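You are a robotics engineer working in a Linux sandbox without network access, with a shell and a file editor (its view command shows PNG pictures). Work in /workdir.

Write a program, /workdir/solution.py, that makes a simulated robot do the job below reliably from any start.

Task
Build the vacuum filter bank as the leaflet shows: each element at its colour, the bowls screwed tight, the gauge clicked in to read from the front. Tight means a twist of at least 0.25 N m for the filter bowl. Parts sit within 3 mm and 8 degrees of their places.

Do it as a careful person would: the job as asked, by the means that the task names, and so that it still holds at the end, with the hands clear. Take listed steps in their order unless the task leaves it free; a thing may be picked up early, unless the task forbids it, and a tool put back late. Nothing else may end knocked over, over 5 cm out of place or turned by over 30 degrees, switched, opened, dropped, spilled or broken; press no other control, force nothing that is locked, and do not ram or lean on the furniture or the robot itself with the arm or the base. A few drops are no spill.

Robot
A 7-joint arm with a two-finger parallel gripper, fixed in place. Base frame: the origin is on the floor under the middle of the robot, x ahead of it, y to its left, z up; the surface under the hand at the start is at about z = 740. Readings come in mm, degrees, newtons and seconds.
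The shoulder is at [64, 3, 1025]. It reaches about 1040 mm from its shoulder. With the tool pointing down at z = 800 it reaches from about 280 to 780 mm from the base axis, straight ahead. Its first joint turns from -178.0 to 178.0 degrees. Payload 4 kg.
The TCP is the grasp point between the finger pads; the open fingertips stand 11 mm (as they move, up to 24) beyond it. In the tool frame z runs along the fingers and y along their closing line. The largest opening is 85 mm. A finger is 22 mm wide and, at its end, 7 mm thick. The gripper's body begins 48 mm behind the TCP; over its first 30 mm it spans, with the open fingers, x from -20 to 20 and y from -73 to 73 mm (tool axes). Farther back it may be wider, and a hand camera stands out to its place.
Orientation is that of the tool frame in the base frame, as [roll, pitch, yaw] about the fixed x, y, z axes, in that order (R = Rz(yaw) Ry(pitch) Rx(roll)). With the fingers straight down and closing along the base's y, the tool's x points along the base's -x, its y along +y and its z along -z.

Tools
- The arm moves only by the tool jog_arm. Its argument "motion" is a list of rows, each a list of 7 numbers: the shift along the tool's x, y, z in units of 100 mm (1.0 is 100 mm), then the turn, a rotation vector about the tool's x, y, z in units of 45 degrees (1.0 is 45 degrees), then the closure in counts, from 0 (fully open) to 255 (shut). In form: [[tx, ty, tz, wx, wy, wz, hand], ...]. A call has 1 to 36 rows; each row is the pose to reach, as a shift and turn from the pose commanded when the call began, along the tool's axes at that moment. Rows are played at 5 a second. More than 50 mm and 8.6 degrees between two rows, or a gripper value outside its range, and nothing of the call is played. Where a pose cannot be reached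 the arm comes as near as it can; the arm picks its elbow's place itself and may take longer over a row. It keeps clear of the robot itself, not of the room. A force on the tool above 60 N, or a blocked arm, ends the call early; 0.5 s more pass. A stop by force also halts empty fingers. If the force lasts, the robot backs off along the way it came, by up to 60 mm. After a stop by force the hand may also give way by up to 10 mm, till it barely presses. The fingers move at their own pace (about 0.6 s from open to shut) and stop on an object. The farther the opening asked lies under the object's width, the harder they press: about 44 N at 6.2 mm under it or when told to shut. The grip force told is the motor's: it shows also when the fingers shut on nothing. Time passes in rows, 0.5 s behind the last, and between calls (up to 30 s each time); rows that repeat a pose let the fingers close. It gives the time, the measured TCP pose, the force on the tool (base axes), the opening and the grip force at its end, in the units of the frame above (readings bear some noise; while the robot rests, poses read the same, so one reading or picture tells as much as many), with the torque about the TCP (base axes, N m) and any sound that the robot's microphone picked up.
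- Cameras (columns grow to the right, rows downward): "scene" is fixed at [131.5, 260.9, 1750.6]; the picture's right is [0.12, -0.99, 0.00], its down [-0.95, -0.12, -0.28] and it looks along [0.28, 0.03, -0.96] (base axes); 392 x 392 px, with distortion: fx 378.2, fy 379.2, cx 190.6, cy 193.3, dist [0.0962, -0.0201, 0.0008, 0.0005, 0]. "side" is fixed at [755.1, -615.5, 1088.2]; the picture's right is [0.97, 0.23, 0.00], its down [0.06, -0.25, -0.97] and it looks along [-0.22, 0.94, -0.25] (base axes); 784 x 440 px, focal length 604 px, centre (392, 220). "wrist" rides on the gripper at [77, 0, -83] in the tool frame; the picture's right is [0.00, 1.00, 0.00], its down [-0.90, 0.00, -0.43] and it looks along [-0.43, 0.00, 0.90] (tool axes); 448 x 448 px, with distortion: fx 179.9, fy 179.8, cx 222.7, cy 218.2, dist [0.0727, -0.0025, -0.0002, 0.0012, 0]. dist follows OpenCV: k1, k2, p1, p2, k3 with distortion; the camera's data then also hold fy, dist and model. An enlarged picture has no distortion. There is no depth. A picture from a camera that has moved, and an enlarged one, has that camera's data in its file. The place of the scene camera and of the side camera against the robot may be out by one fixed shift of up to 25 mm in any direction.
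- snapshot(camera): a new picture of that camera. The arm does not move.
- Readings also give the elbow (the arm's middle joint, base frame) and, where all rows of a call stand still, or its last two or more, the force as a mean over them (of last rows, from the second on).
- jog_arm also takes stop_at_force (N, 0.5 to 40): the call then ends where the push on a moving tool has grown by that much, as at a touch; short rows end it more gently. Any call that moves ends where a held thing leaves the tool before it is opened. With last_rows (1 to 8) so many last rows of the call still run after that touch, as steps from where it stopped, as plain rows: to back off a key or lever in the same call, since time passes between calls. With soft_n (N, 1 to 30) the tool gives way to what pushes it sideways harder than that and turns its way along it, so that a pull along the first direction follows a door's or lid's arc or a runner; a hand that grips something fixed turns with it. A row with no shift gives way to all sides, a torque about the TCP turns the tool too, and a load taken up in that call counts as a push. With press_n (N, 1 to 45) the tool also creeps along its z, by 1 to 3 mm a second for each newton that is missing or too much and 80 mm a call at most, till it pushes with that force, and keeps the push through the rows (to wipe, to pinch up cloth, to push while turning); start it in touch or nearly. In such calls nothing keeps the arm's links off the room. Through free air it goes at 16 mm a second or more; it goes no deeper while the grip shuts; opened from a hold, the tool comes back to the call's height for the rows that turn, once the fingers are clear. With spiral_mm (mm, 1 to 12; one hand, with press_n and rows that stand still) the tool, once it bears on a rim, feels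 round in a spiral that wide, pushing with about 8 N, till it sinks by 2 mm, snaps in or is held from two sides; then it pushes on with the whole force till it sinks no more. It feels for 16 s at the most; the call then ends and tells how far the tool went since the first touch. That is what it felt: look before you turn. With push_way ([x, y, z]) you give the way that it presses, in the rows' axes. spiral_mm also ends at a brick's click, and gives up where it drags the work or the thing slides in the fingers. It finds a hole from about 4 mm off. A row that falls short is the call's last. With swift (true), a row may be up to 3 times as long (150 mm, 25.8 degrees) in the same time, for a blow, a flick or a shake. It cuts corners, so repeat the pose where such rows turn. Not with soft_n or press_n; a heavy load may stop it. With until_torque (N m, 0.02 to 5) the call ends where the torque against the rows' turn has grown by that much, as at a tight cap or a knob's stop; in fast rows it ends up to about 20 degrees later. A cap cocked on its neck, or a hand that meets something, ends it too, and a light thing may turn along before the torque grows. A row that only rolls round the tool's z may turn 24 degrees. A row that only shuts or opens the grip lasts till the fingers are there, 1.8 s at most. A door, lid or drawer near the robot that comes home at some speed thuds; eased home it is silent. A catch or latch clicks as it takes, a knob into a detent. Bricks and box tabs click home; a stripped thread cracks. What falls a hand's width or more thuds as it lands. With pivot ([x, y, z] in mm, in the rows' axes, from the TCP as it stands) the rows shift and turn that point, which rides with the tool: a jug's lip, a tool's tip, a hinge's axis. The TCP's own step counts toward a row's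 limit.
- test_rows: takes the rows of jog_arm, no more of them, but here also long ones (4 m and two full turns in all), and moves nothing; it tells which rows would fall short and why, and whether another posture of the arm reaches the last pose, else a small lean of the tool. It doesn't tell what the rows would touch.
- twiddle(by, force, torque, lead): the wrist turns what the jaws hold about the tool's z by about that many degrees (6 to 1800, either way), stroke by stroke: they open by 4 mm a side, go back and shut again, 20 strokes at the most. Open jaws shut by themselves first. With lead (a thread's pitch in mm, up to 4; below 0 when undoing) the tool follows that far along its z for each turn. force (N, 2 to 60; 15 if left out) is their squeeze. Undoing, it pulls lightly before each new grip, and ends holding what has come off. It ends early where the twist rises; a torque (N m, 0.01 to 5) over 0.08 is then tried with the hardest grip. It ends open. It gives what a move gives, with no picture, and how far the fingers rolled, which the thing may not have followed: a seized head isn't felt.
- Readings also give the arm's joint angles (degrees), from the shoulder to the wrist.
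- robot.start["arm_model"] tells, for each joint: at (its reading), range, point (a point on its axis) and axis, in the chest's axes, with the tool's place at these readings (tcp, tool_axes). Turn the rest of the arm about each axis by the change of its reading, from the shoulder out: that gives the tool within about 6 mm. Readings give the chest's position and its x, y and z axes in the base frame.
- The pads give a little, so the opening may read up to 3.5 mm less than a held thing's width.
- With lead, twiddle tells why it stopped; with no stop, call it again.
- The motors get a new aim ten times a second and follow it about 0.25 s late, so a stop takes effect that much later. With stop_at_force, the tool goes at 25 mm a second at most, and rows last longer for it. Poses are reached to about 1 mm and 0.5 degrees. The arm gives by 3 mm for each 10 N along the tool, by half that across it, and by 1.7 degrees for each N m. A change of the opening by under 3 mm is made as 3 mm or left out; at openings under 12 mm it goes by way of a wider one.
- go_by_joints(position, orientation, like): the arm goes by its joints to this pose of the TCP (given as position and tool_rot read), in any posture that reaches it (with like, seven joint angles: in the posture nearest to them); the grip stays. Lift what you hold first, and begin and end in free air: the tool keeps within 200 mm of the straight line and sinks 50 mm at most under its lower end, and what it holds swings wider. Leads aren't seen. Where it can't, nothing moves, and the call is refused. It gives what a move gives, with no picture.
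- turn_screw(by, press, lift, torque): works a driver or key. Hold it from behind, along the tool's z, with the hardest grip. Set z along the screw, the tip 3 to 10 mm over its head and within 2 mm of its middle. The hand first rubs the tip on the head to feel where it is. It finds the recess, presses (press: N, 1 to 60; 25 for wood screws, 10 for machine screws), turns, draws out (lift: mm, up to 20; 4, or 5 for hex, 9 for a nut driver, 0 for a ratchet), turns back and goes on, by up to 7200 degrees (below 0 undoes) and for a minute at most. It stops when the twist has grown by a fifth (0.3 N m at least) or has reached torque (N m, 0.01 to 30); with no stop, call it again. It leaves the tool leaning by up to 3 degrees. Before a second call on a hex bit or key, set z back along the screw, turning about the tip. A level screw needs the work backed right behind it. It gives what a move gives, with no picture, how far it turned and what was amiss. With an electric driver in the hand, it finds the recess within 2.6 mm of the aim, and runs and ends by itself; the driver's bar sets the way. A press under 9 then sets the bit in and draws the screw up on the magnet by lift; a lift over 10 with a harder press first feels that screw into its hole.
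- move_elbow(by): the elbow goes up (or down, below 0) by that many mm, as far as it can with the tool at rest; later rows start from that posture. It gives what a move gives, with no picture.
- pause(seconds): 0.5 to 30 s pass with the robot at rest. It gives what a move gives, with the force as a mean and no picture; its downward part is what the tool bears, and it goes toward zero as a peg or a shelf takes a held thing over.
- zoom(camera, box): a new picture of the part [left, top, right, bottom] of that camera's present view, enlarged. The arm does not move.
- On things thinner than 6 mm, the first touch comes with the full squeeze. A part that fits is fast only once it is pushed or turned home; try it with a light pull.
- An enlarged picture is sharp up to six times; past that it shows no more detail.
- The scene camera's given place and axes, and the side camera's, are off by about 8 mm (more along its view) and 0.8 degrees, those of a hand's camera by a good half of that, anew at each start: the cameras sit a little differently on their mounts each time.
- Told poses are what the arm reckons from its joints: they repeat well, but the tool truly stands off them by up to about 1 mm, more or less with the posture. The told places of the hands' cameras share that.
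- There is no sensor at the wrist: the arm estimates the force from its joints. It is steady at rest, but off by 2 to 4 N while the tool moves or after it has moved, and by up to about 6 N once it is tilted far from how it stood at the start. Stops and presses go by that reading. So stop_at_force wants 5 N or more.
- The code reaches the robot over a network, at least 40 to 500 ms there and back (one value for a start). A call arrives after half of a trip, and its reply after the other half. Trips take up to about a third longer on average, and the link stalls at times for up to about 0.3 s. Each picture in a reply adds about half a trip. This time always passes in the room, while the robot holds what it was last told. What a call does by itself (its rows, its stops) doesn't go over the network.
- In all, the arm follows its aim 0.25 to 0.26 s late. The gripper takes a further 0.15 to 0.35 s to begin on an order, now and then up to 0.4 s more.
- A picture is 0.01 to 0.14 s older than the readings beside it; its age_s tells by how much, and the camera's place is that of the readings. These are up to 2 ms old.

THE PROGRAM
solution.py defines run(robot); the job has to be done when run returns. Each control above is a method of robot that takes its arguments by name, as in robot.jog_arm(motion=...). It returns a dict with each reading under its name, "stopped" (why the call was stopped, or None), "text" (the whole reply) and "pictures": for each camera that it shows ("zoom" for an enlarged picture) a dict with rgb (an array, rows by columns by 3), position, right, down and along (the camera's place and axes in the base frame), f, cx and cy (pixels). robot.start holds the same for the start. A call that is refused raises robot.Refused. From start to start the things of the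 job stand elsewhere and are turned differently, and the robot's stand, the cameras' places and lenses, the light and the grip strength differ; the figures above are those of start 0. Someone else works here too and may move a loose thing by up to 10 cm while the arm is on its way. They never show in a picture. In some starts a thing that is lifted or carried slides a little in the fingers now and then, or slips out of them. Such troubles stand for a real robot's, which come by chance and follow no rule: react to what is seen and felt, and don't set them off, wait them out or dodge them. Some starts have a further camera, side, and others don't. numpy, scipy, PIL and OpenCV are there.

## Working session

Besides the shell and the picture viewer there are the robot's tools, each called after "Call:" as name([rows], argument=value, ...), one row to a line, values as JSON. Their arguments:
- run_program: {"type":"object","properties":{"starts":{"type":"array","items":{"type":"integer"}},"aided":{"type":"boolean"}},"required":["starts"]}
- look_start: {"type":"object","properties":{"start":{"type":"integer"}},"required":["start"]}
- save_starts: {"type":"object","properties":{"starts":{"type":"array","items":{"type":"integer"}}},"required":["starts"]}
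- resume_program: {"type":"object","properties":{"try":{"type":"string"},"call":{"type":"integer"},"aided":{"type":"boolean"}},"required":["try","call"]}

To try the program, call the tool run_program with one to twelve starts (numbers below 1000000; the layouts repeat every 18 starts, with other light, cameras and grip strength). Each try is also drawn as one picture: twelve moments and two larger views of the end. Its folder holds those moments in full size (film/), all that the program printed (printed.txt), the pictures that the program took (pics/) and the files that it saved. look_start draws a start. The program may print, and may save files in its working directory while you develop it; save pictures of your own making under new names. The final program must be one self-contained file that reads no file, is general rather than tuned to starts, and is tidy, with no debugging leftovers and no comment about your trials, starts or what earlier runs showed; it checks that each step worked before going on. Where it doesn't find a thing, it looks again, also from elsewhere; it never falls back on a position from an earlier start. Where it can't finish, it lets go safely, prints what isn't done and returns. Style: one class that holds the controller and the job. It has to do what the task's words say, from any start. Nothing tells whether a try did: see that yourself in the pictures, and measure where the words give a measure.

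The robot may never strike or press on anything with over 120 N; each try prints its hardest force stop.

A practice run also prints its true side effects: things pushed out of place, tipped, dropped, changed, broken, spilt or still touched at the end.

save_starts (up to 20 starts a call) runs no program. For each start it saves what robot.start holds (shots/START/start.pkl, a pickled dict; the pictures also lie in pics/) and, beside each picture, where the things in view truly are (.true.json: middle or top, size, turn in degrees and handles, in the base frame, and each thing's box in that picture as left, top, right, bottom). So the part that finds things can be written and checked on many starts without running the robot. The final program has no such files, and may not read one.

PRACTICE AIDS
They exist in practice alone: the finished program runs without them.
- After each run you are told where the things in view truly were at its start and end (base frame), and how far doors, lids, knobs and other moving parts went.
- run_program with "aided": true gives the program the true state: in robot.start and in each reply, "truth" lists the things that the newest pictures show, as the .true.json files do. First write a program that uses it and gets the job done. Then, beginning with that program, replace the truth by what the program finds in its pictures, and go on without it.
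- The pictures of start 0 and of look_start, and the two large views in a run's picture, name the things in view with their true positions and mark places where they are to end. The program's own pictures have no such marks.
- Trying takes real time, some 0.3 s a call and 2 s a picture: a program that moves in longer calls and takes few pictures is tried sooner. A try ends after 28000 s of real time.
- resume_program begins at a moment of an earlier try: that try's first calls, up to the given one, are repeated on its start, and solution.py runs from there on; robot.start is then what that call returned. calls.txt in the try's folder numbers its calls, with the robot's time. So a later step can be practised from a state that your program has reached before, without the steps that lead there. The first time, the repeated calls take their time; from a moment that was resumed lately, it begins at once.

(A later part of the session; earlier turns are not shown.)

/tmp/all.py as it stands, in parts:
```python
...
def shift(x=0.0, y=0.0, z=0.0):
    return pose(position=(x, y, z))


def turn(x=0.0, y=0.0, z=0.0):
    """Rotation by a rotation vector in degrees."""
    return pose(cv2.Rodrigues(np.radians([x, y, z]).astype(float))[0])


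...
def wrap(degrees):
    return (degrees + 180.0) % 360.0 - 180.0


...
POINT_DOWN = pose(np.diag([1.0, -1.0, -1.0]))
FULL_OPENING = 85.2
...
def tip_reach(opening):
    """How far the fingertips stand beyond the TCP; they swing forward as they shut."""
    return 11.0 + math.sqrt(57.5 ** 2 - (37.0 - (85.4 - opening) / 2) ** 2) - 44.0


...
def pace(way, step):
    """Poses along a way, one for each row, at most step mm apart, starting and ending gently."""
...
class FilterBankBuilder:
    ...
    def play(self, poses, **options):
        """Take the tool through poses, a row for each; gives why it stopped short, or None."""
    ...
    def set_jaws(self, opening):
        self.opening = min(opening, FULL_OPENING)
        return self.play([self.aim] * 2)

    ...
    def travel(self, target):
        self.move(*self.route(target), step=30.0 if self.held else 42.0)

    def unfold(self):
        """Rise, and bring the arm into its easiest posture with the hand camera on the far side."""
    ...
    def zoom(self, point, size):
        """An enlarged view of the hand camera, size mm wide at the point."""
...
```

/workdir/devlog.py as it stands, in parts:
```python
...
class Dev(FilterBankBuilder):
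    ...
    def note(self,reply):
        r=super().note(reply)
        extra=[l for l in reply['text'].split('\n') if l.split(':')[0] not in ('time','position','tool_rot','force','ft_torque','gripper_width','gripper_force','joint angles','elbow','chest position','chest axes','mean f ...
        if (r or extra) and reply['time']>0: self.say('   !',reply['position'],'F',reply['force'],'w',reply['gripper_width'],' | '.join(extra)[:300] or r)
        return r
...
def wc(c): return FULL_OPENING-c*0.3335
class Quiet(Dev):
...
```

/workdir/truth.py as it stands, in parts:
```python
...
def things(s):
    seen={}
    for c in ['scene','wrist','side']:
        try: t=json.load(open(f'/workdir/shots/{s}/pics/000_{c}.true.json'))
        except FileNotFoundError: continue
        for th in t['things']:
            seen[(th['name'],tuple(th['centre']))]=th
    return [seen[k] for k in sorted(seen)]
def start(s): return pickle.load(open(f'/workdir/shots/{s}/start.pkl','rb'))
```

```bash
cd /workdir; cat devlog.py build.py; echo ------; cat exp5.py; echo -----; cat exp7.py; echo ----; cat truth.py; cat show.py
```

```text
import pickle, time, traceback
def P(T): return '%s %s'%(np.round(T[:3,3],1).tolist(), np.round(twist_of(T)[1],1).tolist())
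def overlay(view,items,scale=1):
    im=cv2.resize(np.clip(view.rgb*(150/np.percentile(view.rgb,85)),0,255).astype(np.uint8),None,fx=scale,fy=scale,interpolation=cv2.INTER_CUBIC)
    for shape,T in items:
        Pt,Tn,vis=outline(shape,apply(inverse(T),view.camera[:3,3]))
        for u in project(view,apply(T,Pt[vis])):
            if np.abs(u).max()<5000: cv2.circle(im,tuple(int(round(x)) for x in (u+0.5)*scale-0.5),1,(255,0,255),-1)
    return im
class Dev(FilterBankBuilder):
    def __init__(self,robot):
        self.shots=[]; self.tag="start"; super().__init__(Counting(robot))
    def say(self,*a): print('[%5.0f #%d]'%(self.reply['time'],len(self.shots)-1),*a)
    def view_of(self,pic):
        v=super().view_of(pic); v.n=len(self.shots)
        self.shots.append(dict(pic=pic,width=self.width,tag=self.tag,manifold=self.manifold,boards=list(self.boards),parts=[(p.kind.name,p.pose,p.placed) for p in self.parts],held=self.held and (self.held.kind.name,self.held.in_hand))); return v
    def note(self,reply):
        r=super().note(reply)
        extra=[l for l in reply['text'].split('\n') if l.split(':')[0] not in ('time','position','tool_rot','force','ft_torque','gripper_width','gripper_force','joint angles','elbow','chest position','chest axes','mean force',"joints allow a turn about the tool's z of",'truth')]
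        if (r or extra) and reply['time']>0: self.say('   !',reply['position'],'F',reply['force'],'w',reply['gripper_width'],' | '.join(extra)[:300] or r)
        return r
    def move(self,*way,**k):
        try: super().move(*way,**k)
        finally:
            q=np.array(self.reply['joint angles']); w=postures(self.arm,self.tool)
            if np.abs(wrap(q-w[0][0])).max()>self.qlimit: self.say('   q',q.round().astype(int).tolist(),'want',w[0][0].round().astype(int).tolist(),stance(self.arm,self.tool).round().astype(int).tolist())
    qlimit=115
    def calibrate_camera(self):
        self.tag='cal'; super().calibrate_camera(); self.say('seat',P(self.camera_seat),'manifold',P(self.manifold))
    def locate_leaflet(self):
        self.tag='leaf'; super().locate_leaflet(); self.say('leaflet',[(T[:2,3].round(),round(heading(T[:3,0]))) for _,T in self.leaflet])
    def survey(self,kinds,first=None):
        self.tag='survey'; super().survey(kinds,first); self.say('survey: boards',[(s is RING_STANDS,T[:2,3].round()) for s,T in self.fittings],'lacking',[self.lacking(k) for k in (RING,TUBE,ELEMENT,BOWL,GAUGE)])
    def examine(self,kind,middle):
        self.tag='examine'; p=super().examine(kind,middle); self.tag='survey'
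        self.say('examine',kind.name,middle.round(),'->',p and (middle_of(kind,p.pose).round(1).tolist(),'tilt',round(angle_between(p.pose[:3,2],UP),1),[round(edge_support(kind.shape,p.pose,v,self.blockers(p)(v),.5),2) for v in p.views],p.station,p.dial_read and round(heading(p.pose[:3,0]),1)))
        return p
    def dump(self):
        pickle.dump(dict(shots=self.shots,seat=self.camera_seat,manifold=self.manifold,told_mount=self.told_mount,labels=self.labels,boards=self.boards,leaflet=self.leaflet,fittings=self.fittings),open('shots.pkl','wb'))
    def plan_grip(self,part,seat):
        t=time.process_time(); g=super().plan_grip(part,seat); self.say('grip',part.kind.name,'at',part.pose[:3,3].round(),'stance',stance(self.arm,part.pose@g).round().astype(int).tolist(),'lean',round(angle_between(g[:3,2],-UP)),'%.1fs'%(time.process_time()-t)); return g
    def confirm(self,part,view):
        self.shots[-1]['tag']='confirm'; T=part.pose
        try: super().confirm(part,view)
        finally: self.say('confirm',round(edge_support(part.kind.shape,part.pose,view,self.blockers(part)(view),.5),2),P(inverse(T)@part.pose))
    def check_hold(self,view):
        self.shots[-1]['tag']='hold'; T=self.held.in_hand; s=super().check_hold(view); N=self.held.in_hand; self.shots[-1]['hold']=(self.held.kind.name,N)
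        self.say('hold',round(s,2),'foot moved',(N[:3,3]-T[:3,3]).round(2).tolist(),'swing',twist_of(N@inverse(T))[1].round(1).tolist(),'w',self.width,self.reply['gripper_force']); return s
    def track_manifold(self,view):
        T=self.manifold; s=super().track_manifold(view); self.say('track',round(s,2),P(inverse(T)@self.manifold),'aim-tool',(self.aim[:3,3]-view.tool[:3,3]).round(2).tolist()); return s
    def state(self,tag):
        r=self.reply; self.say(tag,'p',r['position'],'rot',r['tool_rot'],'F',r['force'],'T',r['ft_torque'],'w',r['gripper_width'],r['gripper_force'],'aim-tool',(self.aim[:3,3]-self.tool[:3,3]).round(2).tolist())
CONST={id(v):k for k,v in dict(RING=RING,TUBE=TUBE,ELEMENT=ELEMENT,BOWL=BOWL,GAUGE=GAUGE,MANIFOLD=MANIFOLD,BOARD=BOARD,RING_STANDS=RING_STANDS,GAUGE_BLOCK=GAUGE_BLOCK,LEAFLET=LEAFLET,TABLE=TABLE,COLUMN=COLUMN).items()}
class Pk(pickle.Pickler):
    def persistent_id(self,o): return CONST.get(id(o))
class Upk(pickle.Unpickler):
    def persistent_load(self,k): return globals()[k]
class Counting:
    def __init__(self,robot,n=0): self.r=robot; self.n=n; self.start=robot.start; self.Refused=robot.Refused
    def __getattr__(self,k):
        def f(**a):
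            self.n+=1; return getattr(self.r,k)(**a)
        return f
def checkpoint(d,tag=''):
    Pk(open('ck_%d.pkl'%d.robot.n,'wb')).dump({k:v for k,v in vars(d).items() if k not in ('robot','shots')}); d.say('checkpoint',d.robot.n,tag)
def restore(robot,run,n):
    d=Dev.__new__(Dev); vars(d).update(Upk(open('/workdir/runs/%s/ck_%d.pkl'%(run,n),'rb')).load()); d.robot=Counting(robot,n); d.shots=[]; return d
def brief(d,tag):
    r=d.reply; print(tag,'z',r['position'][2],'Fz',r['force'][2],'w',r['gripper_width'],r['gripper_force'],(r['stopped'] or '')[:36])
def wc(c): return FULL_OPENING-c*0.3335
class Quiet(Dev):
    def say(self,*a): pass
def series(d,tag,n=6):
    out=[]
    for i in range(n):
        r=d.robot.pause(seconds=0.5); out.append('%.1f/%.1f'%(r['gripper_width'],r['gripper_force']))
    print(tag,' '.join(out))
def slid(d,T0):
    v=d.zoom(apply(d.tool,middle_of(RING,T0)),90); v=Record(**{**vars(v),'camera':inverse(v.tool)@v.camera}); f=[(v.hand[0],np.eye(4))]; R=[]
    for dz,sw in itertools.product((0,2,4,6,8),(0,-15,15)):
        T=shift(z=dz)@T0@shift(z=2.5)@turn(*(T0[:3,:3].T@(0,sw,0)))@shift(z=-2.5); T=fit(RING.shape,T,[v],(3,1,3,4,8,4),(2,1.5,1,.7,.5),lambda _:f,RING.middle); R.append((edge_support(RING.shape,T,v,f,.35),T))
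    s,T=max(R,key=lambda r:r[0]); return '%.2f mid %s ax %s w %.1f/%.1f'%(s,middle_of(RING,T).round(1).tolist(),np.degrees(T[:2,2]).round().tolist(),d.width,d.reply['gripper_force'])
import glob,sys
body=''.join(open(f).read() for f in sorted(glob.glob('/workdir/src/[0-9]*.py')))
for extra in sys.argv[1:]: body+='\n\n'+open(extra).read()
open('/workdir/solution.py','w').write(body)
compile(body,'solution.py','exec')
print(len(body.split('\n')),'lines')
------
def run(robot):
    d=Dev(robot)
    try:
        d.unfold(); d.locate_manifold(); d.calibrate_camera(); d.locate_leaflet()
        d.survey((RING,ELEMENT,BOWL,GAUGE,TUBE))
        for kind in (RING,TUBE,ELEMENT,BOWL,GAUGE):
            for k,x in enumerate(STATIONS if kind is not GAUGE else [SOCKET_X]):
                part=[p for p in d.parts if p.kind is kind and not p.placed and p.station in (None,k)][0]
                seat=shift(x,0,kind.seat)
                d.pick(part,seat); tool=d.line_up(seat)
                d.move(shift(z=kind.entry-kind.seat+4)@tool); d.state('pre')
                t=d.feel(shift(z=-2)@tool,8.0,2.5); d.state('in %s %s'%(t,P(inverse(tool)@d.tool)))
                if k==0 and kind is not RING and kind is not BOWL:
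                    for i in range(6):
                        d.play([shift(z=-1.5)@d.aim]*3); d.state(' push %s'%(P(inverse(tool)@d.tool)))
                        if d.reply['force'][2]>22: break
                    d.play([shift(z=1)@d.tool]*3); d.state(' relax')
                if kind is BOWL:
                    for i in range(3):
                        r=robot.twiddle(by=720,force=20,torque=0.45,lead=2.0); d.note(r); d.aim=d.tool; d.state('twiddle %s'%P(inverse(tool)@d.tool))
                        if r['stopped'] or 'twist' in r['text']: break
                d.let_go(); part.placed=True; part.pose=d.manifold@seat
                v=d.zoom(middle_of(kind,part.pose),150); d.shots[-1]['tag']='after'
    except Exception: traceback.print_exc()
    d.dump()
-----
def run(robot):
    d=restore(robot,'021_start10',147); d.__class__=Quiet
    Z=lambda:d.robot.zoom(camera='wrist',box=[140,170,310,340])
    def go(*w,step=10):
        s=d.play(pace([d.aim,*w],step)+[w[-1]]*2)
        if s: print(s[:40]); go(w[-1],step=step)
    d.parts=[p for p in d.parts if p.kind is not RING]
    R=turn(z=20)@POINT_DOWN
    d.opening=20; T=shift(610,281,790)@R@shift(y=21.8); d.travel(T); T=T.copy(); T[2,3]=765.3; go(T,step=5); brief(d,'at')
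    d.set_jaws(0); series(d,'wall',3); Z()
    go(shift(z=30)@d.aim); series(d,'up',3); Z()
    d.play(pace([d.aim,shift(z=60)@d.aim,shift(z=60,x=80)@d.aim,shift(z=20)@d.aim],40)); series(d,'shake',3); Z()
    go(T); d.set_jaws(20); go(shift(z=40)@T)
    d.opening=60; T=shift(610,201,790)@R; d.travel(T); T=T.copy(); T[2,3]=762.6; go(T,step=5); brief(d,'at')
    for c in (108,117,130):
        d.set_jaws(wc(c)); series(d,'table %d'%c,4); Z()
    go(shift(z=4)@T,step=2); series(d,'up',4); Z()
    go(shift(z=30)@T); series(d,'up',4); Z()
----
import json,pickle
def things(s):
    seen={}
    for c in ['scene','wrist','side']:
        try: t=json.load(open(f'/workdir/shots/{s}/pics/000_{c}.true.json'))
        except FileNotFoundError: continue
        for th in t['things']:
            seen[(th['name'],tuple(th['centre']))]=th
    return [seen[k] for k in sorted(seen)]
def start(s): return pickle.load(open(f'/workdir/shots/{s}/start.pkl','rb'))
# show.py RUN cols n n n...   overlays what was known at the next shot
exec(open('/workdir/t2.py').read())
D,V=load(sys.argv[1]); ims=[]
for a in sys.argv[3:]:
    n=int(a.rstrip('r')); v=V[n]; s=V[min(n+1,len(V)-1)].shot; items=[]
    if not a.endswith('r'):
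        items=[(KN[k].shape,T) for k,T,_ in s['parts']]+D.get('leaflet',[])
        if s['manifold'] is not None: items.append((MANIFOLD,s['manifold']))
    im=overlay(v,items,1); cv2.putText(im,'%d %s'%(n,v.tag),(4,16),0,0.55,(255,255,0),2); ims.append(im)
save('/workdir/v/a.png',ims,int(sys.argv[2]))
```

```bash
cd /workdir; python3 - <<'E'
from truth import *
for t in things(11): print(t)
s=start(11); print(s.keys())
E
cat runs/022_start10/printed.txt | head -40; cat exp6.py; ls runs; tail -5 runs/022_start10/calls.txt
```

```text
{'name': 'core tube', 'centre': [290.0, 297.0, 765.0], 'size': [16.0, 16.0, 50.0], 'yaw': -68.0, 'tilt': 0, 'foot_top_z': [740.0, 790.0], 'box': [194, 235, 205, 264]}
{'name': 'core tube', 'centre': [483.0, 259.0, 773.0], 'size': [16.0, 16.0, 50.0], 'yaw': -172.0, 'tilt': 0, 'foot_top_z': [748.0, 798.0], 'box': [304, 224, 313, 251]}
{'name': 'core tube', 'centre': [483.0, 351.0, 773.0], 'size': [16.0, 16.0, 50.0], 'yaw': -33.0, 'tilt': 0, 'foot_top_z': [748.0, 798.0], 'box': [288, 215, 296, 241]}
{'name': 'filter bowl', 'centre': [494.0, -214.0, 782.0], 'size': [52.0, 52.0, 69.0], 'yaw': 91.0, 'tilt': 0, 'foot_top_z': [748.0, 817.0], 'box': [437, 279, 480, 346]}
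{'name': 'filter bowl', 'centre': [495.0, -299.0, 782.0], 'size': [52.0, 52.0, 69.0], 'yaw': 91.0, 'tilt': 0, 'foot_top_z': [748.0, 817.0], 'box': [480, 299, 529, 374]}
{'name': 'filter bowl', 'centre': [496.0, -384.0, 782.0], 'size': [52.0, 52.0, 69.0], 'yaw': 91.0, 'tilt': 0, 'foot_top_z': [748.0, 817.0], 'box': [533, 325, 589, 410]}
{'name': 'filter manifold', 'centre': [479.0, -3.0, 770.0], 'size': [292.0, 112.0, 61.0], 'yaw': -89.0, 'tilt': 0, 'foot_top_z': [740.0, 801.0], 'box': [302, 241, 453, 332]}
{'name': 'green filter element', 'centre': [528.0, 320.0, 769.0], 'size': [33.0, 33.0, 42.0], 'yaw': 90.0, 'tilt': 0, 'foot_top_z': [748.0, 790.0], 'box': [310, 219, 327, 243]}
{'name': 'leaflet', 'centre': [770.0, 37.0, 873.0], 'size': [420.0, 193.0, 265.0], 'yaw': -93.0, 'tilt': 0, 'foot_top_z': [740.0, 1005.0], 'box': [403, 111, 634, 308]}
{'name': 'parts board', 'centre': [448.0, 320.0, 750.0], 'size': [260.0, 240.0, 21.0], 'yaw': -90.0, 'tilt': 0, 'foot_top_z': [740.0, 761.0], 'box': [204, 227, 362, 275]}
{'name': 'seal ring', 'centre': [382.0, 235.0, 760.0], 'size': [52.0, 52.0, 5.0], 'yaw': 90.0, 'tilt': 0, 'foot_top_z': [758.0, 763.0], 'box': [246, 248, 276, 259]}
{'name': 'seal ring', 'centre': [382.0, 320.0, 760.0], 'size': [52.0, 52.0, 5.0], 'yaw': 90.0, 'tilt': 0, 'foot_top_z': [758.0, 763.0], 'box': [233, 238, 261, 248]}
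{'name': 'seal ring', 'centre': [382.0, 405.0, 760.0], 'size': [52.0, 52.0, 5.0], 'yaw': 90.0, 'tilt': 0, 'foot_top_z': [758.0, 763.0], 'box': [222, 230, 249, 238]}
{'name': 'vacuum gauge', 'centre': [390.0, -301.0, 768.0], 'size': [40.0, 40.0, 35.0], 'yaw': -89.0, 'tilt': 0, 'foot_top_z': [751.0, 786.0], 'box': [405, 344, 445, 377]}
{'name': 'white filter element', 'centre': [533.0, 265.0, 769.0], 'size': [33.0, 33.0, 42.0], 'yaw': -103.0, 'tilt': 0, 'foot_top_z': [748.0, 790.0], 'box': [323, 224, 340, 248]}
{'name': 'yellow filter element', 'centre': [536.0, 374.0, 769.0], 'size': [33.0, 33.0, 42.0], 'yaw': -161.0, 'tilt': 0, 'foot_top_z': [748.0, 790.0], 'box': [304, 213, 320, 224]}
dict_keys(['stopped', 'text', 'time', 'position', 'tool_rot', 'force', 'ft_torque', 'gripper_width', 'gripper_force', 'joint angles', 'elbow', 'chest position', 'chest axes', 'pictures', 'arm_model'])
at z 764.8 Fz 0.5 w 20.5 0.1 
wall 7.6/30.1 7.6/30.1 7.6/30.1
up 7.6/30.0 7.6/30.3 7.6/29.9
shake 7.6/29.4 7.6/29.9 7.6/29.6
at z 762.6 Fz 1.6 w 59.7 0.1 
table 108 49.8/1.4 49.0/0.7 49.0/0.8 49.0/0.2
table 117 47.1/0.0 45.2/0.9 45.2/1.9 45.2/0.7
table 130 42.6/1.2 42.6/0.7 42.6/0.9 42.6/0.8
up 42.2/0.3 42.2/0.3 42.2/0.1 42.2/0.7
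up 42.2/0.0 42.2/0.1 42.2/0.0 42.2/0.0
def run(robot):
    d=Dev(robot)
    try:
        d.unfold(); d.locate_manifold(); d.calibrate_camera(); d.locate_leaflet()
        d.survey((RING,ELEMENT,BOWL,GAUGE,TUBE)); checkpoint(d)
        spots=[(610,200),(610,280),(560,60)]
        for part,w,spot in zip([p for p in d.parts if p.kind is RING],(49.3,48.0,46.5),spots):
            g=d.plan_grip(part,shift(0,0,RING.seat))@shift(z=4.5); d.opening=63
            d.travel(part.pose@g@shift(z=-40)); d.move(part.pose@g,step=8); d.set_jaws(w); d.state('shut')
            Z=lambda:robot.zoom(camera='wrist',box=[160,190,290,320])
            for k in range(3): d.play([shift(z=3)@d.aim]*3); d.state('up')
            d.play(pace([d.aim,shift(z=30)@d.aim],10)); d.state('up'); Z()
            T=d.aim.copy(); T[:3,3]=(*spot,800); d.travel(T); d.state('there'); Z()
            d.play([d.aim]*25); d.state('wait'); Z()
            d.move(shift(z=-37)@d.aim,step=10); d.set_jaws(63); d.move(shift(z=40)@d.aim); Z()
        checkpoint(d)
    except Exception: traceback.print_exc()
    d.dump()
002_start0
004_start10
005_start2
005_start4
005_start5
005_start7
006_start11
007_start10
008_start10
009_start0
009_start2
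010_start10
010_start4
011_start10
012_start10
013_start10
014_start10
015_start10
016_start10
017_start10
018_start10
019_start10
020_start10
021_start10
022_start10
195 439.1 s pause
196 440.3 s pause
197 441.5 s pause
198 442.7 s pause
199 442.9 s zoom
```

```bash
cd /workdir; cat > exp8.py <<'E'
def run(robot):
    d=Quiet(robot); tr=robot.start['truth']
    if isinstance(tr,dict): tr=tr['things']
    rings=sorted({tuple(t['centre']):t for t in tr if t['name']=='seal ring' and t['foot_top_z'][0]>756}.values(),key=lambda t:t['centre'][1])
    print([(t['centre'],t['yaw']) for t in rings])
    def go(*w,step=10):
        s=d.play(pace([d.aim,*w],step)+[w[-1]]*2)
        if s: print('  stop',s[-30:],d.tool[2,3].round(1)); go(w[-1],step=step)
    def where():
        r=robot.zoom(camera='wrist',box=[140,170,310,340]); t=r['truth']; t=t['things'] if isinstance(t,dict) else t
        t=min((t for t in t if t['name']=='seal ring'),key=lambda t:np.linalg.norm(np.array(t['centre'])-d.tool[:3,3]))
        return 'rel %s tilt %s z %s w %.1f/%.1f'%((np.array(t['centre'])-d.tool[:3,3]).round(1).tolist(),t['tilt'],t['foot_top_z'],d.width,d.reply['gripper_force'])
    def grip(c):
        d.note(robot.jog_arm(motion=[[0,0,0,0,0,0,c]]*3)); return d.reply['gripper_width'],d.reply['gripper_force']
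    global counts_for
    counts_for=lambda w:float(np.clip((FULL_OPENING-w)/0.3335,0,255))
    d.unfold()
    for k,t in enumerate(rings):
        yaw=wrap(t['yaw']+90); yaw=yaw if abs(yaw)<90 else wrap(yaw+180)
        T=shift(*t['centre'][:2],750+tip_reach(51))@turn(z=yaw)@POINT_DOWN
        d.opening=58; d.travel(shift(z=50)@T); go(T); print('ring',k,where())
        out=[]
        for c in (100,101,102,102.5,103,103.5,104,105,106):
            w,f=grip(c); out.append('%s:%.1f/%.1f'%(c,w,f))
            if f>0.6: break
            grip(88)
        d.opening=wc(c); print(' ',*out)
        go(shift(z=8)@T,step=2); print('  up8',where())
        go(shift(z=60)@T,shift(z=60,x=-60)@T,shift(z=30)@T,step=30); print('  swung',where())
        d.opening=wc(c+10); go(d.aim); print('  tighter',where())
        go(shift(z=60)@T,shift(z=60,x=-60)@T,shift(z=12)@T,step=30); print('  swung',where())
        d.set_jaws(60); go(shift(z=60)@T)
E
python3 build.py devlog.py exp8.py
```

```text
1452 lines
```

Call:
run_program(starts=[11,12,16], aided=true)

```text
start 11: the program ran to its end; ended at 90 s after 50 calls; force stops 0; side effects: none; picture: runs/023_start11/film.png
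truly, at the start (base frame, mm): filter manifold middle [479.0, -3.0, 770.0], turned -89.0 degrees; seal ring middle [382.0, 405.0, 760.0], turned 90.0 degrees; core tube middle [290.0, 297.0, 765.0], turned -68.0 degrees; white filter element middle [533.0, 265.0, 769.0], turned -103.0 degrees; seal ring middle [382.0, 320.0, 760.0], turned 90.0 degrees; core tube middle [483.0, 351.0, 773.0], turned -33.0 degrees; yellow filter element middle [536.0, 374.0, 769.0], turned -161.0 degrees; seal ring middle [382.0, 235.0, 760.0], turned 90.0 degrees; core tube middle [483.0, 259.0, 773.0], turned -172.0 degrees; green filter element middle [528.0, 320.0, 769.0], turned 90.0 degrees; filter bowl middle [494.0, -214.0, 782.0], turned 91.0 degrees; filter bowl middle [495.0, -299.0, 782.0], turned 91.0 degrees; filter bowl middle [496.0, -384.0, 782.0], turned 91.0 degrees; vacuum gauge middle [390.0, -301.0, 768.0], turned -89.0 degrees; parts board middle [448.0, 320.0, 750.0], turned -90.0 degrees; leaflet middle [770.0, 37.0, 873.0], turned -93.0 degrees
truly, at the end (base frame, mm): filter manifold middle [479.0, -3.0, 770.0], turned -89.0 degrees; seal ring middle [383.0, 407.0, 760.0], turned 90.0 degrees; core tube middle [290.0, 297.0, 765.0], turned -68.0 degrees; white filter element middle [533.0, 265.0, 769.0], turned -103.0 degrees; seal ring middle [383.0, 321.0, 760.0], turned 90.0 degrees; core tube middle [483.0, 351.0, 773.0], turned -33.0 degrees; yellow filter element middle [536.0, 374.0, 769.0], turned -161.0 degrees; seal ring middle [382.0, 235.0, 760.0], turned 90.0 degrees; core tube middle [483.0, 259.0, 773.0], turned -172.0 degrees; green filter element middle [528.0, 320.0, 769.0], turned 90.0 degrees; filter bowl middle [494.0, -214.0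, 782.0], turned 91.0 degrees; filter bowl middle [495.0, -299.0, 782.0], turned 91.0 degrees; filter bowl middle [496.0, -384.0, 782.0], turned 91.0 degrees; vacuum gauge middle [390.0, -301.0, 768.0], turned -89.0 degrees; parts board middle [448.0, 320.0, 750.0], turned -90.0 degrees
[([382.0, 235.0, 760.0], 90.0), ([382.0, 320.0, 760.0], 90.0), ([382.0, 405.0, 760.0], 90.0)]
ring 0 rel [0.4, -1.6, -11.2] tilt 0 z [758.0, 763.0] w 58.1/0.0
  100:52.1/0.0 101:52.1/1.8
  up8 rel [0.6, 0.4, -12.0] tilt 0 z [765.0, 770.0] w 51.1/0.7
  swung rel [-0.1, 0.6, -20.9] tilt 1 z [777.0, 783.0] w 51.1/0.1
  tighter rel [-0.2, 0.6, -41.0] tilt 0 z [758.0, 763.0] w 48.3/0.0
  swung rel [1.4, 0.0, -23.2] tilt 1 z [758.0, 764.0] w 48.3/0.3
ring 1 rel [0.6, -1.5, -11.4] tilt 0 z [758.0, 763.0] w 57.0/0.1
  100:52.1/1.4
  up8 rel [0.6, -0.3, -12.0] tilt 0 z [764.0, 770.0] w 51.4/0.8
  swung rel [0.8, 0.0, -11.9] tilt 0 z [787.0, 792.0] w 51.4/0.9
  tighter rel [0.8, 0.0, -41.1] tilt 0 z [758.0, 763.0] w 48.3/0.1
  swung rel [1.5, -0.4, -23.1] tilt 0 z [758.0, 763.0] w 48.6/0.9
ring 2 rel [1.0, -1.2, -11.2] tilt 0 z [758.0, 763.0] w 59.5/0.0
  100:52.1/0.3 101:52.1/0.0 102:52.1/3.2
  up8 rel [1.0, 1.0, -12.6] tilt 0 z [765.0, 770.0] w 50.8/0.2
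  swung rel [0.7, 0.9, -41.7] tilt 0 z [758.0, 763.0] w 50.8/0.1
  tighter rel [0.7, 0.8, -41.8] tilt 0 z [758.0, 763.0] w 47.9/0.0
  swung rel [1.6, 0.7, -23.3] tilt 0 z [758.0, 763.0] w 47.9/0.4

start 12: the program ran to its end; ended at 80 s after 50 calls; force stops 0; side effects: none; picture: runs/023_start12/film.png
truly, at the start (base frame, mm): filter manifold middle [421.0, 290.0, 770.0], turned -38.0 degrees; seal ring middle [90.0, 521.0, 760.0], turned 135.0 degrees; core tube middle [413.0, 706.0, 765.0], turned 149.0 degrees; white filter element middle [281.0, 516.0, 769.0], turned 69.0 degrees; seal ring middle [150.0, 461.0, 760.0], turned 135.0 degrees; core tube middle [224.0, 486.0, 773.0], turned 131.0 degrees; yellow filter element middle [158.0, 640.0, 769.0], turned 160.0 degrees; seal ring middle [210.0, 401.0, 760.0], turned 135.0 degrees; core tube middle [425.0, 496.0, 765.0], turned -120.0 degrees; green filter element middle [253.0, 564.0, 769.0], turned 135.0 degrees; filter bowl middle [614.0, 168.0, 782.0], turned 135.0 degrees; filter bowl middle [674.0, 108.0, 782.0], turned 135.0 degrees; filter bowl middle [734.0, 48.0, 782.0], turned 135.0 degrees; vacuum gauge middle [600.0, 34.0, 768.0], turned -45.0 degrees; parts board middle [197.0, 508.0, 750.0], turned -45.0 degrees
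truly, at the end (base frame, mm): filter manifold middle [421.0, 290.0, 770.0], turned -38.0 degrees; seal ring middle [91.0, 521.0, 760.0], turned 135.0 degrees; core tube middle [413.0, 706.0, 765.0], turned 149.0 degrees; white filter element middle [281.0, 516.0, 769.0], turned 69.0 degrees; seal ring middle [151.0, 461.0, 760.0], turned 135.0 degrees; core tube middle [224.0, 486.0, 773.0], turned 131.0 degrees; yellow filter element middle [158.0, 640.0, 769.0], turned 160.0 degrees; seal ring middle [213.0, 400.0, 762.0], turned 133.0 degrees; core tube middle [425.0, 496.0, 765.0], turned -120.0 degrees; green filter element middle [253.0, 564.0, 769.0], turned 135.0 degrees; filter bowl middle [614.0, 168.0, 782.0], turned 135.0 degrees; filter bowl middle [674.0, 108.0, 782.0], turned 135.0 degrees; filter bowl middle [734.0, 48.0, 782.0], turned 135.0 degrees; vacuum gauge middle [600.0, 34.0, 768.0], turned -45.0 degrees; parts board middle [197.0, 508.0, 750.0], turned -45.0 degrees
[([210.0, 401.0, 760.0], 135.0), ([150.0, 461.0, 760.0], 135.0), ([90.0, 521.0, 760.0], 135.0)]
ring 0 rel [-1.1, -0.9, -10.4] tilt 0 z [758.0, 763.0] w 58.0/0.0
  100:52.0/0.1 101:52.0/2.2
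  up8 rel [-1.8, -1.4, -12.3] tilt 0 z [763.0, 769.0] w 51.5/0.7
  swung rel [-1.8, -1.4, -16.3] tilt 1 z [781.0, 787.0] w 51.5/0.6
  tighter rel [-1.7, -1.4, -40.5] tilt 0 z [758.0, 763.0] w 49.2/0.0
  swung rel [1.8, -3.5, -14.1] tilt 24 z [756.0, 782.0] w 47.6/1.6
ring 1 rel [-1.7, -1.5, -10.2] tilt 0 z [758.0, 763.0] w 59.6/0.1
  100:52.0/1.1
  up8 rel [-2.0, -1.6, -9.2] tilt 0 z [766.0, 771.0] w 52.0/0.7
  swung rel [-1.6, -1.2, -9.4] tilt 0 z [788.0, 793.0] w 52.0/0.3
  tighter rel [-1.6, -1.2, -40.5] tilt 0 z [758.0, 763.0] w 46.7/0.1
  swung rel [0.8, -1.4, -24.0] tilt 0 z [758.0, 763.0] w 46.7/0.8
ring 2 rel [-1.8, -1.6, -10.5] tilt 0 z [758.0, 763.0] w 56.8/0.0
  100:52.0/0.1 101:52.0/0.2 102:52.0/2.9
  up8 rel [-1.8, -2.0, -16.2] tilt 1 z [759.0, 765.0] w 51.3/1.1
  swung rel [-2.0, -1.6, -40.2] tilt 0 z [758.0, 763.0] w 50.8/0.1
  tighter rel [-2.0, -1.7, -40.4] tilt 0 z [758.0, 763.0] w 48.1/0.0
  swung rel [-0.7, -2.0, -23.5] tilt 0 z [758.0, 763.0] w 48.1/0.9

start 16: the program ran to its end; ended at 85 s after 46 calls; force stops 0; side effects: none; picture: runs/023_start16/film.png
truly, at the start (base frame, mm): filter manifold middle [473.0, -126.0, 770.0], turned -91.0 degrees; seal ring middle [382.0, 255.0, 760.0], turned 90.0 degrees; core tube middle [609.0, 325.0, 765.0], turned -179.0 degrees; white filter element middle [541.0, 96.0, 769.0], turned 99.0 degrees; seal ring middle [382.0, 170.0, 760.0], turned 90.0 degrees; core tube middle [496.0, 125.0, 773.0], turned 159.0 degrees; yellow filter element middle [528.0, 255.0, 769.0], turned 90.0 degrees; seal ring middle [382.0, 85.0, 760.0], turned 90.0 degrees; core tube middle [609.0, 31.0, 765.0], turned -72.0 degrees; green filter element middle [542.0, 151.0, 769.0], turned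 157.0 degrees; filter bowl middle [504.0, -363.0, 782.0], turned 89.0 degrees; filter bowl middle [503.0, -448.0, 782.0], turned 89.0 degrees; filter bowl middle [501.0, -533.0, 782.0], turned 89.0 degrees; vacuum gauge middle [398.0, -446.0, 768.0], turned -91.0 degrees; parts board middle [448.0, -447.0, 751.0], turned -91.0 degrees
truly, at the end (base frame, mm): filter manifold middle [473.0, -126.0, 770.0], turned -91.0 degrees; seal ring middle [384.0, 254.0, 760.0], turned 90.0 degrees; core tube middle [609.0, 325.0, 765.0], turned -179.0 degrees; white filter element middle [541.0, 96.0, 769.0], turned 99.0 degrees; seal ring middle [384.0, 169.0, 760.0], turned 89.0 degrees; core tube middle [496.0, 125.0, 773.0], turned 159.0 degrees; yellow filter element middle [528.0, 255.0, 769.0], turned 90.0 degrees; seal ring middle [382.0, 84.0, 760.0], turned 90.0 degrees; core tube middle [609.0, 31.0, 765.0], turned -72.0 degrees; green filter element middle [542.0, 151.0, 769.0], turned 157.0 degrees; filter bowl middle [504.0, -363.0, 782.0], turned 89.0 degrees; filter bowl middle [503.0, -448.0, 782.0], turned 89.0 degrees; filter bowl middle [501.0, -533.0, 782.0], turned 89.0 degrees; vacuum gauge middle [398.0, -446.0, 768.0], turned -91.0 degrees; parts board middle [448.0, 170.0, 750.0], turned -90.0 degrees
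[([382.0, 85.0, 760.0], 90.0), ([382.0, 170.0, 760.0], 90.0), ([382.0, 255.0, 760.0], 90.0)]
ring 0 rel [0.9, 0.1, -10.6] tilt 0 z [758.0, 763.0] w 57.9/0.1
  100:52.0/0.1 101:52.0/1.8
  up8 rel [0.5, 0.0, -11.7] tilt 1 z [764.0, 770.0] w 51.5/0.9
  swung rel [0.2, -0.2, -15.9] tilt 1 z [782.0, 787.0] w 51.2/0.6
  tighter rel [0.2, -0.2, -40.1] tilt 0 z [758.0, 763.0] w 48.3/0.0
  swung rel [1.9, -0.2, -24.0] tilt 0 z [758.0, 763.0] w 48.3/0.7
ring 1 rel [0.5, -0.2, -10.5] tilt 0 z [758.0, 763.0] w 57.3/0.1
  100:52.0/1.6
  up8 rel [0.1, -0.1, -11.0] tilt 1 z [764.0, 770.0] w 51.5/0.6
  swung rel [0.6, 0.1, -10.8] tilt 1 z [787.0, 792.0] w 51.5/0.9
  tighter rel [0.6, 0.0, -41.0] tilt 0 z [758.0, 763.0] w 48.3/0.0
  swung rel [2.9, 0.7, -23.6] tilt 0 z [758.0, 763.0] w 48.8/0.1
ring 2 rel [0.7, 0.6, -10.1] tilt 0 z [758.0, 763.0] w 59.5/0.1
  100:52.0/0.7
  up8 rel [0.6, -0.7, -8.5] tilt 2 z [766.0, 773.0] w 52.0/0.7
  swung rel [0.7, -0.1, -8.1] tilt 2 z [788.0, 795.0] w 52.0/1.0
  tighter rel [0.9, -0.3, -40.3] tilt 0 z [758.0, 763.0] w 48.8/0.0
  swung rel [3.7, -1.0, -23.7] tilt 0 z [758.0, 763.0] w 48.8/0.7
```

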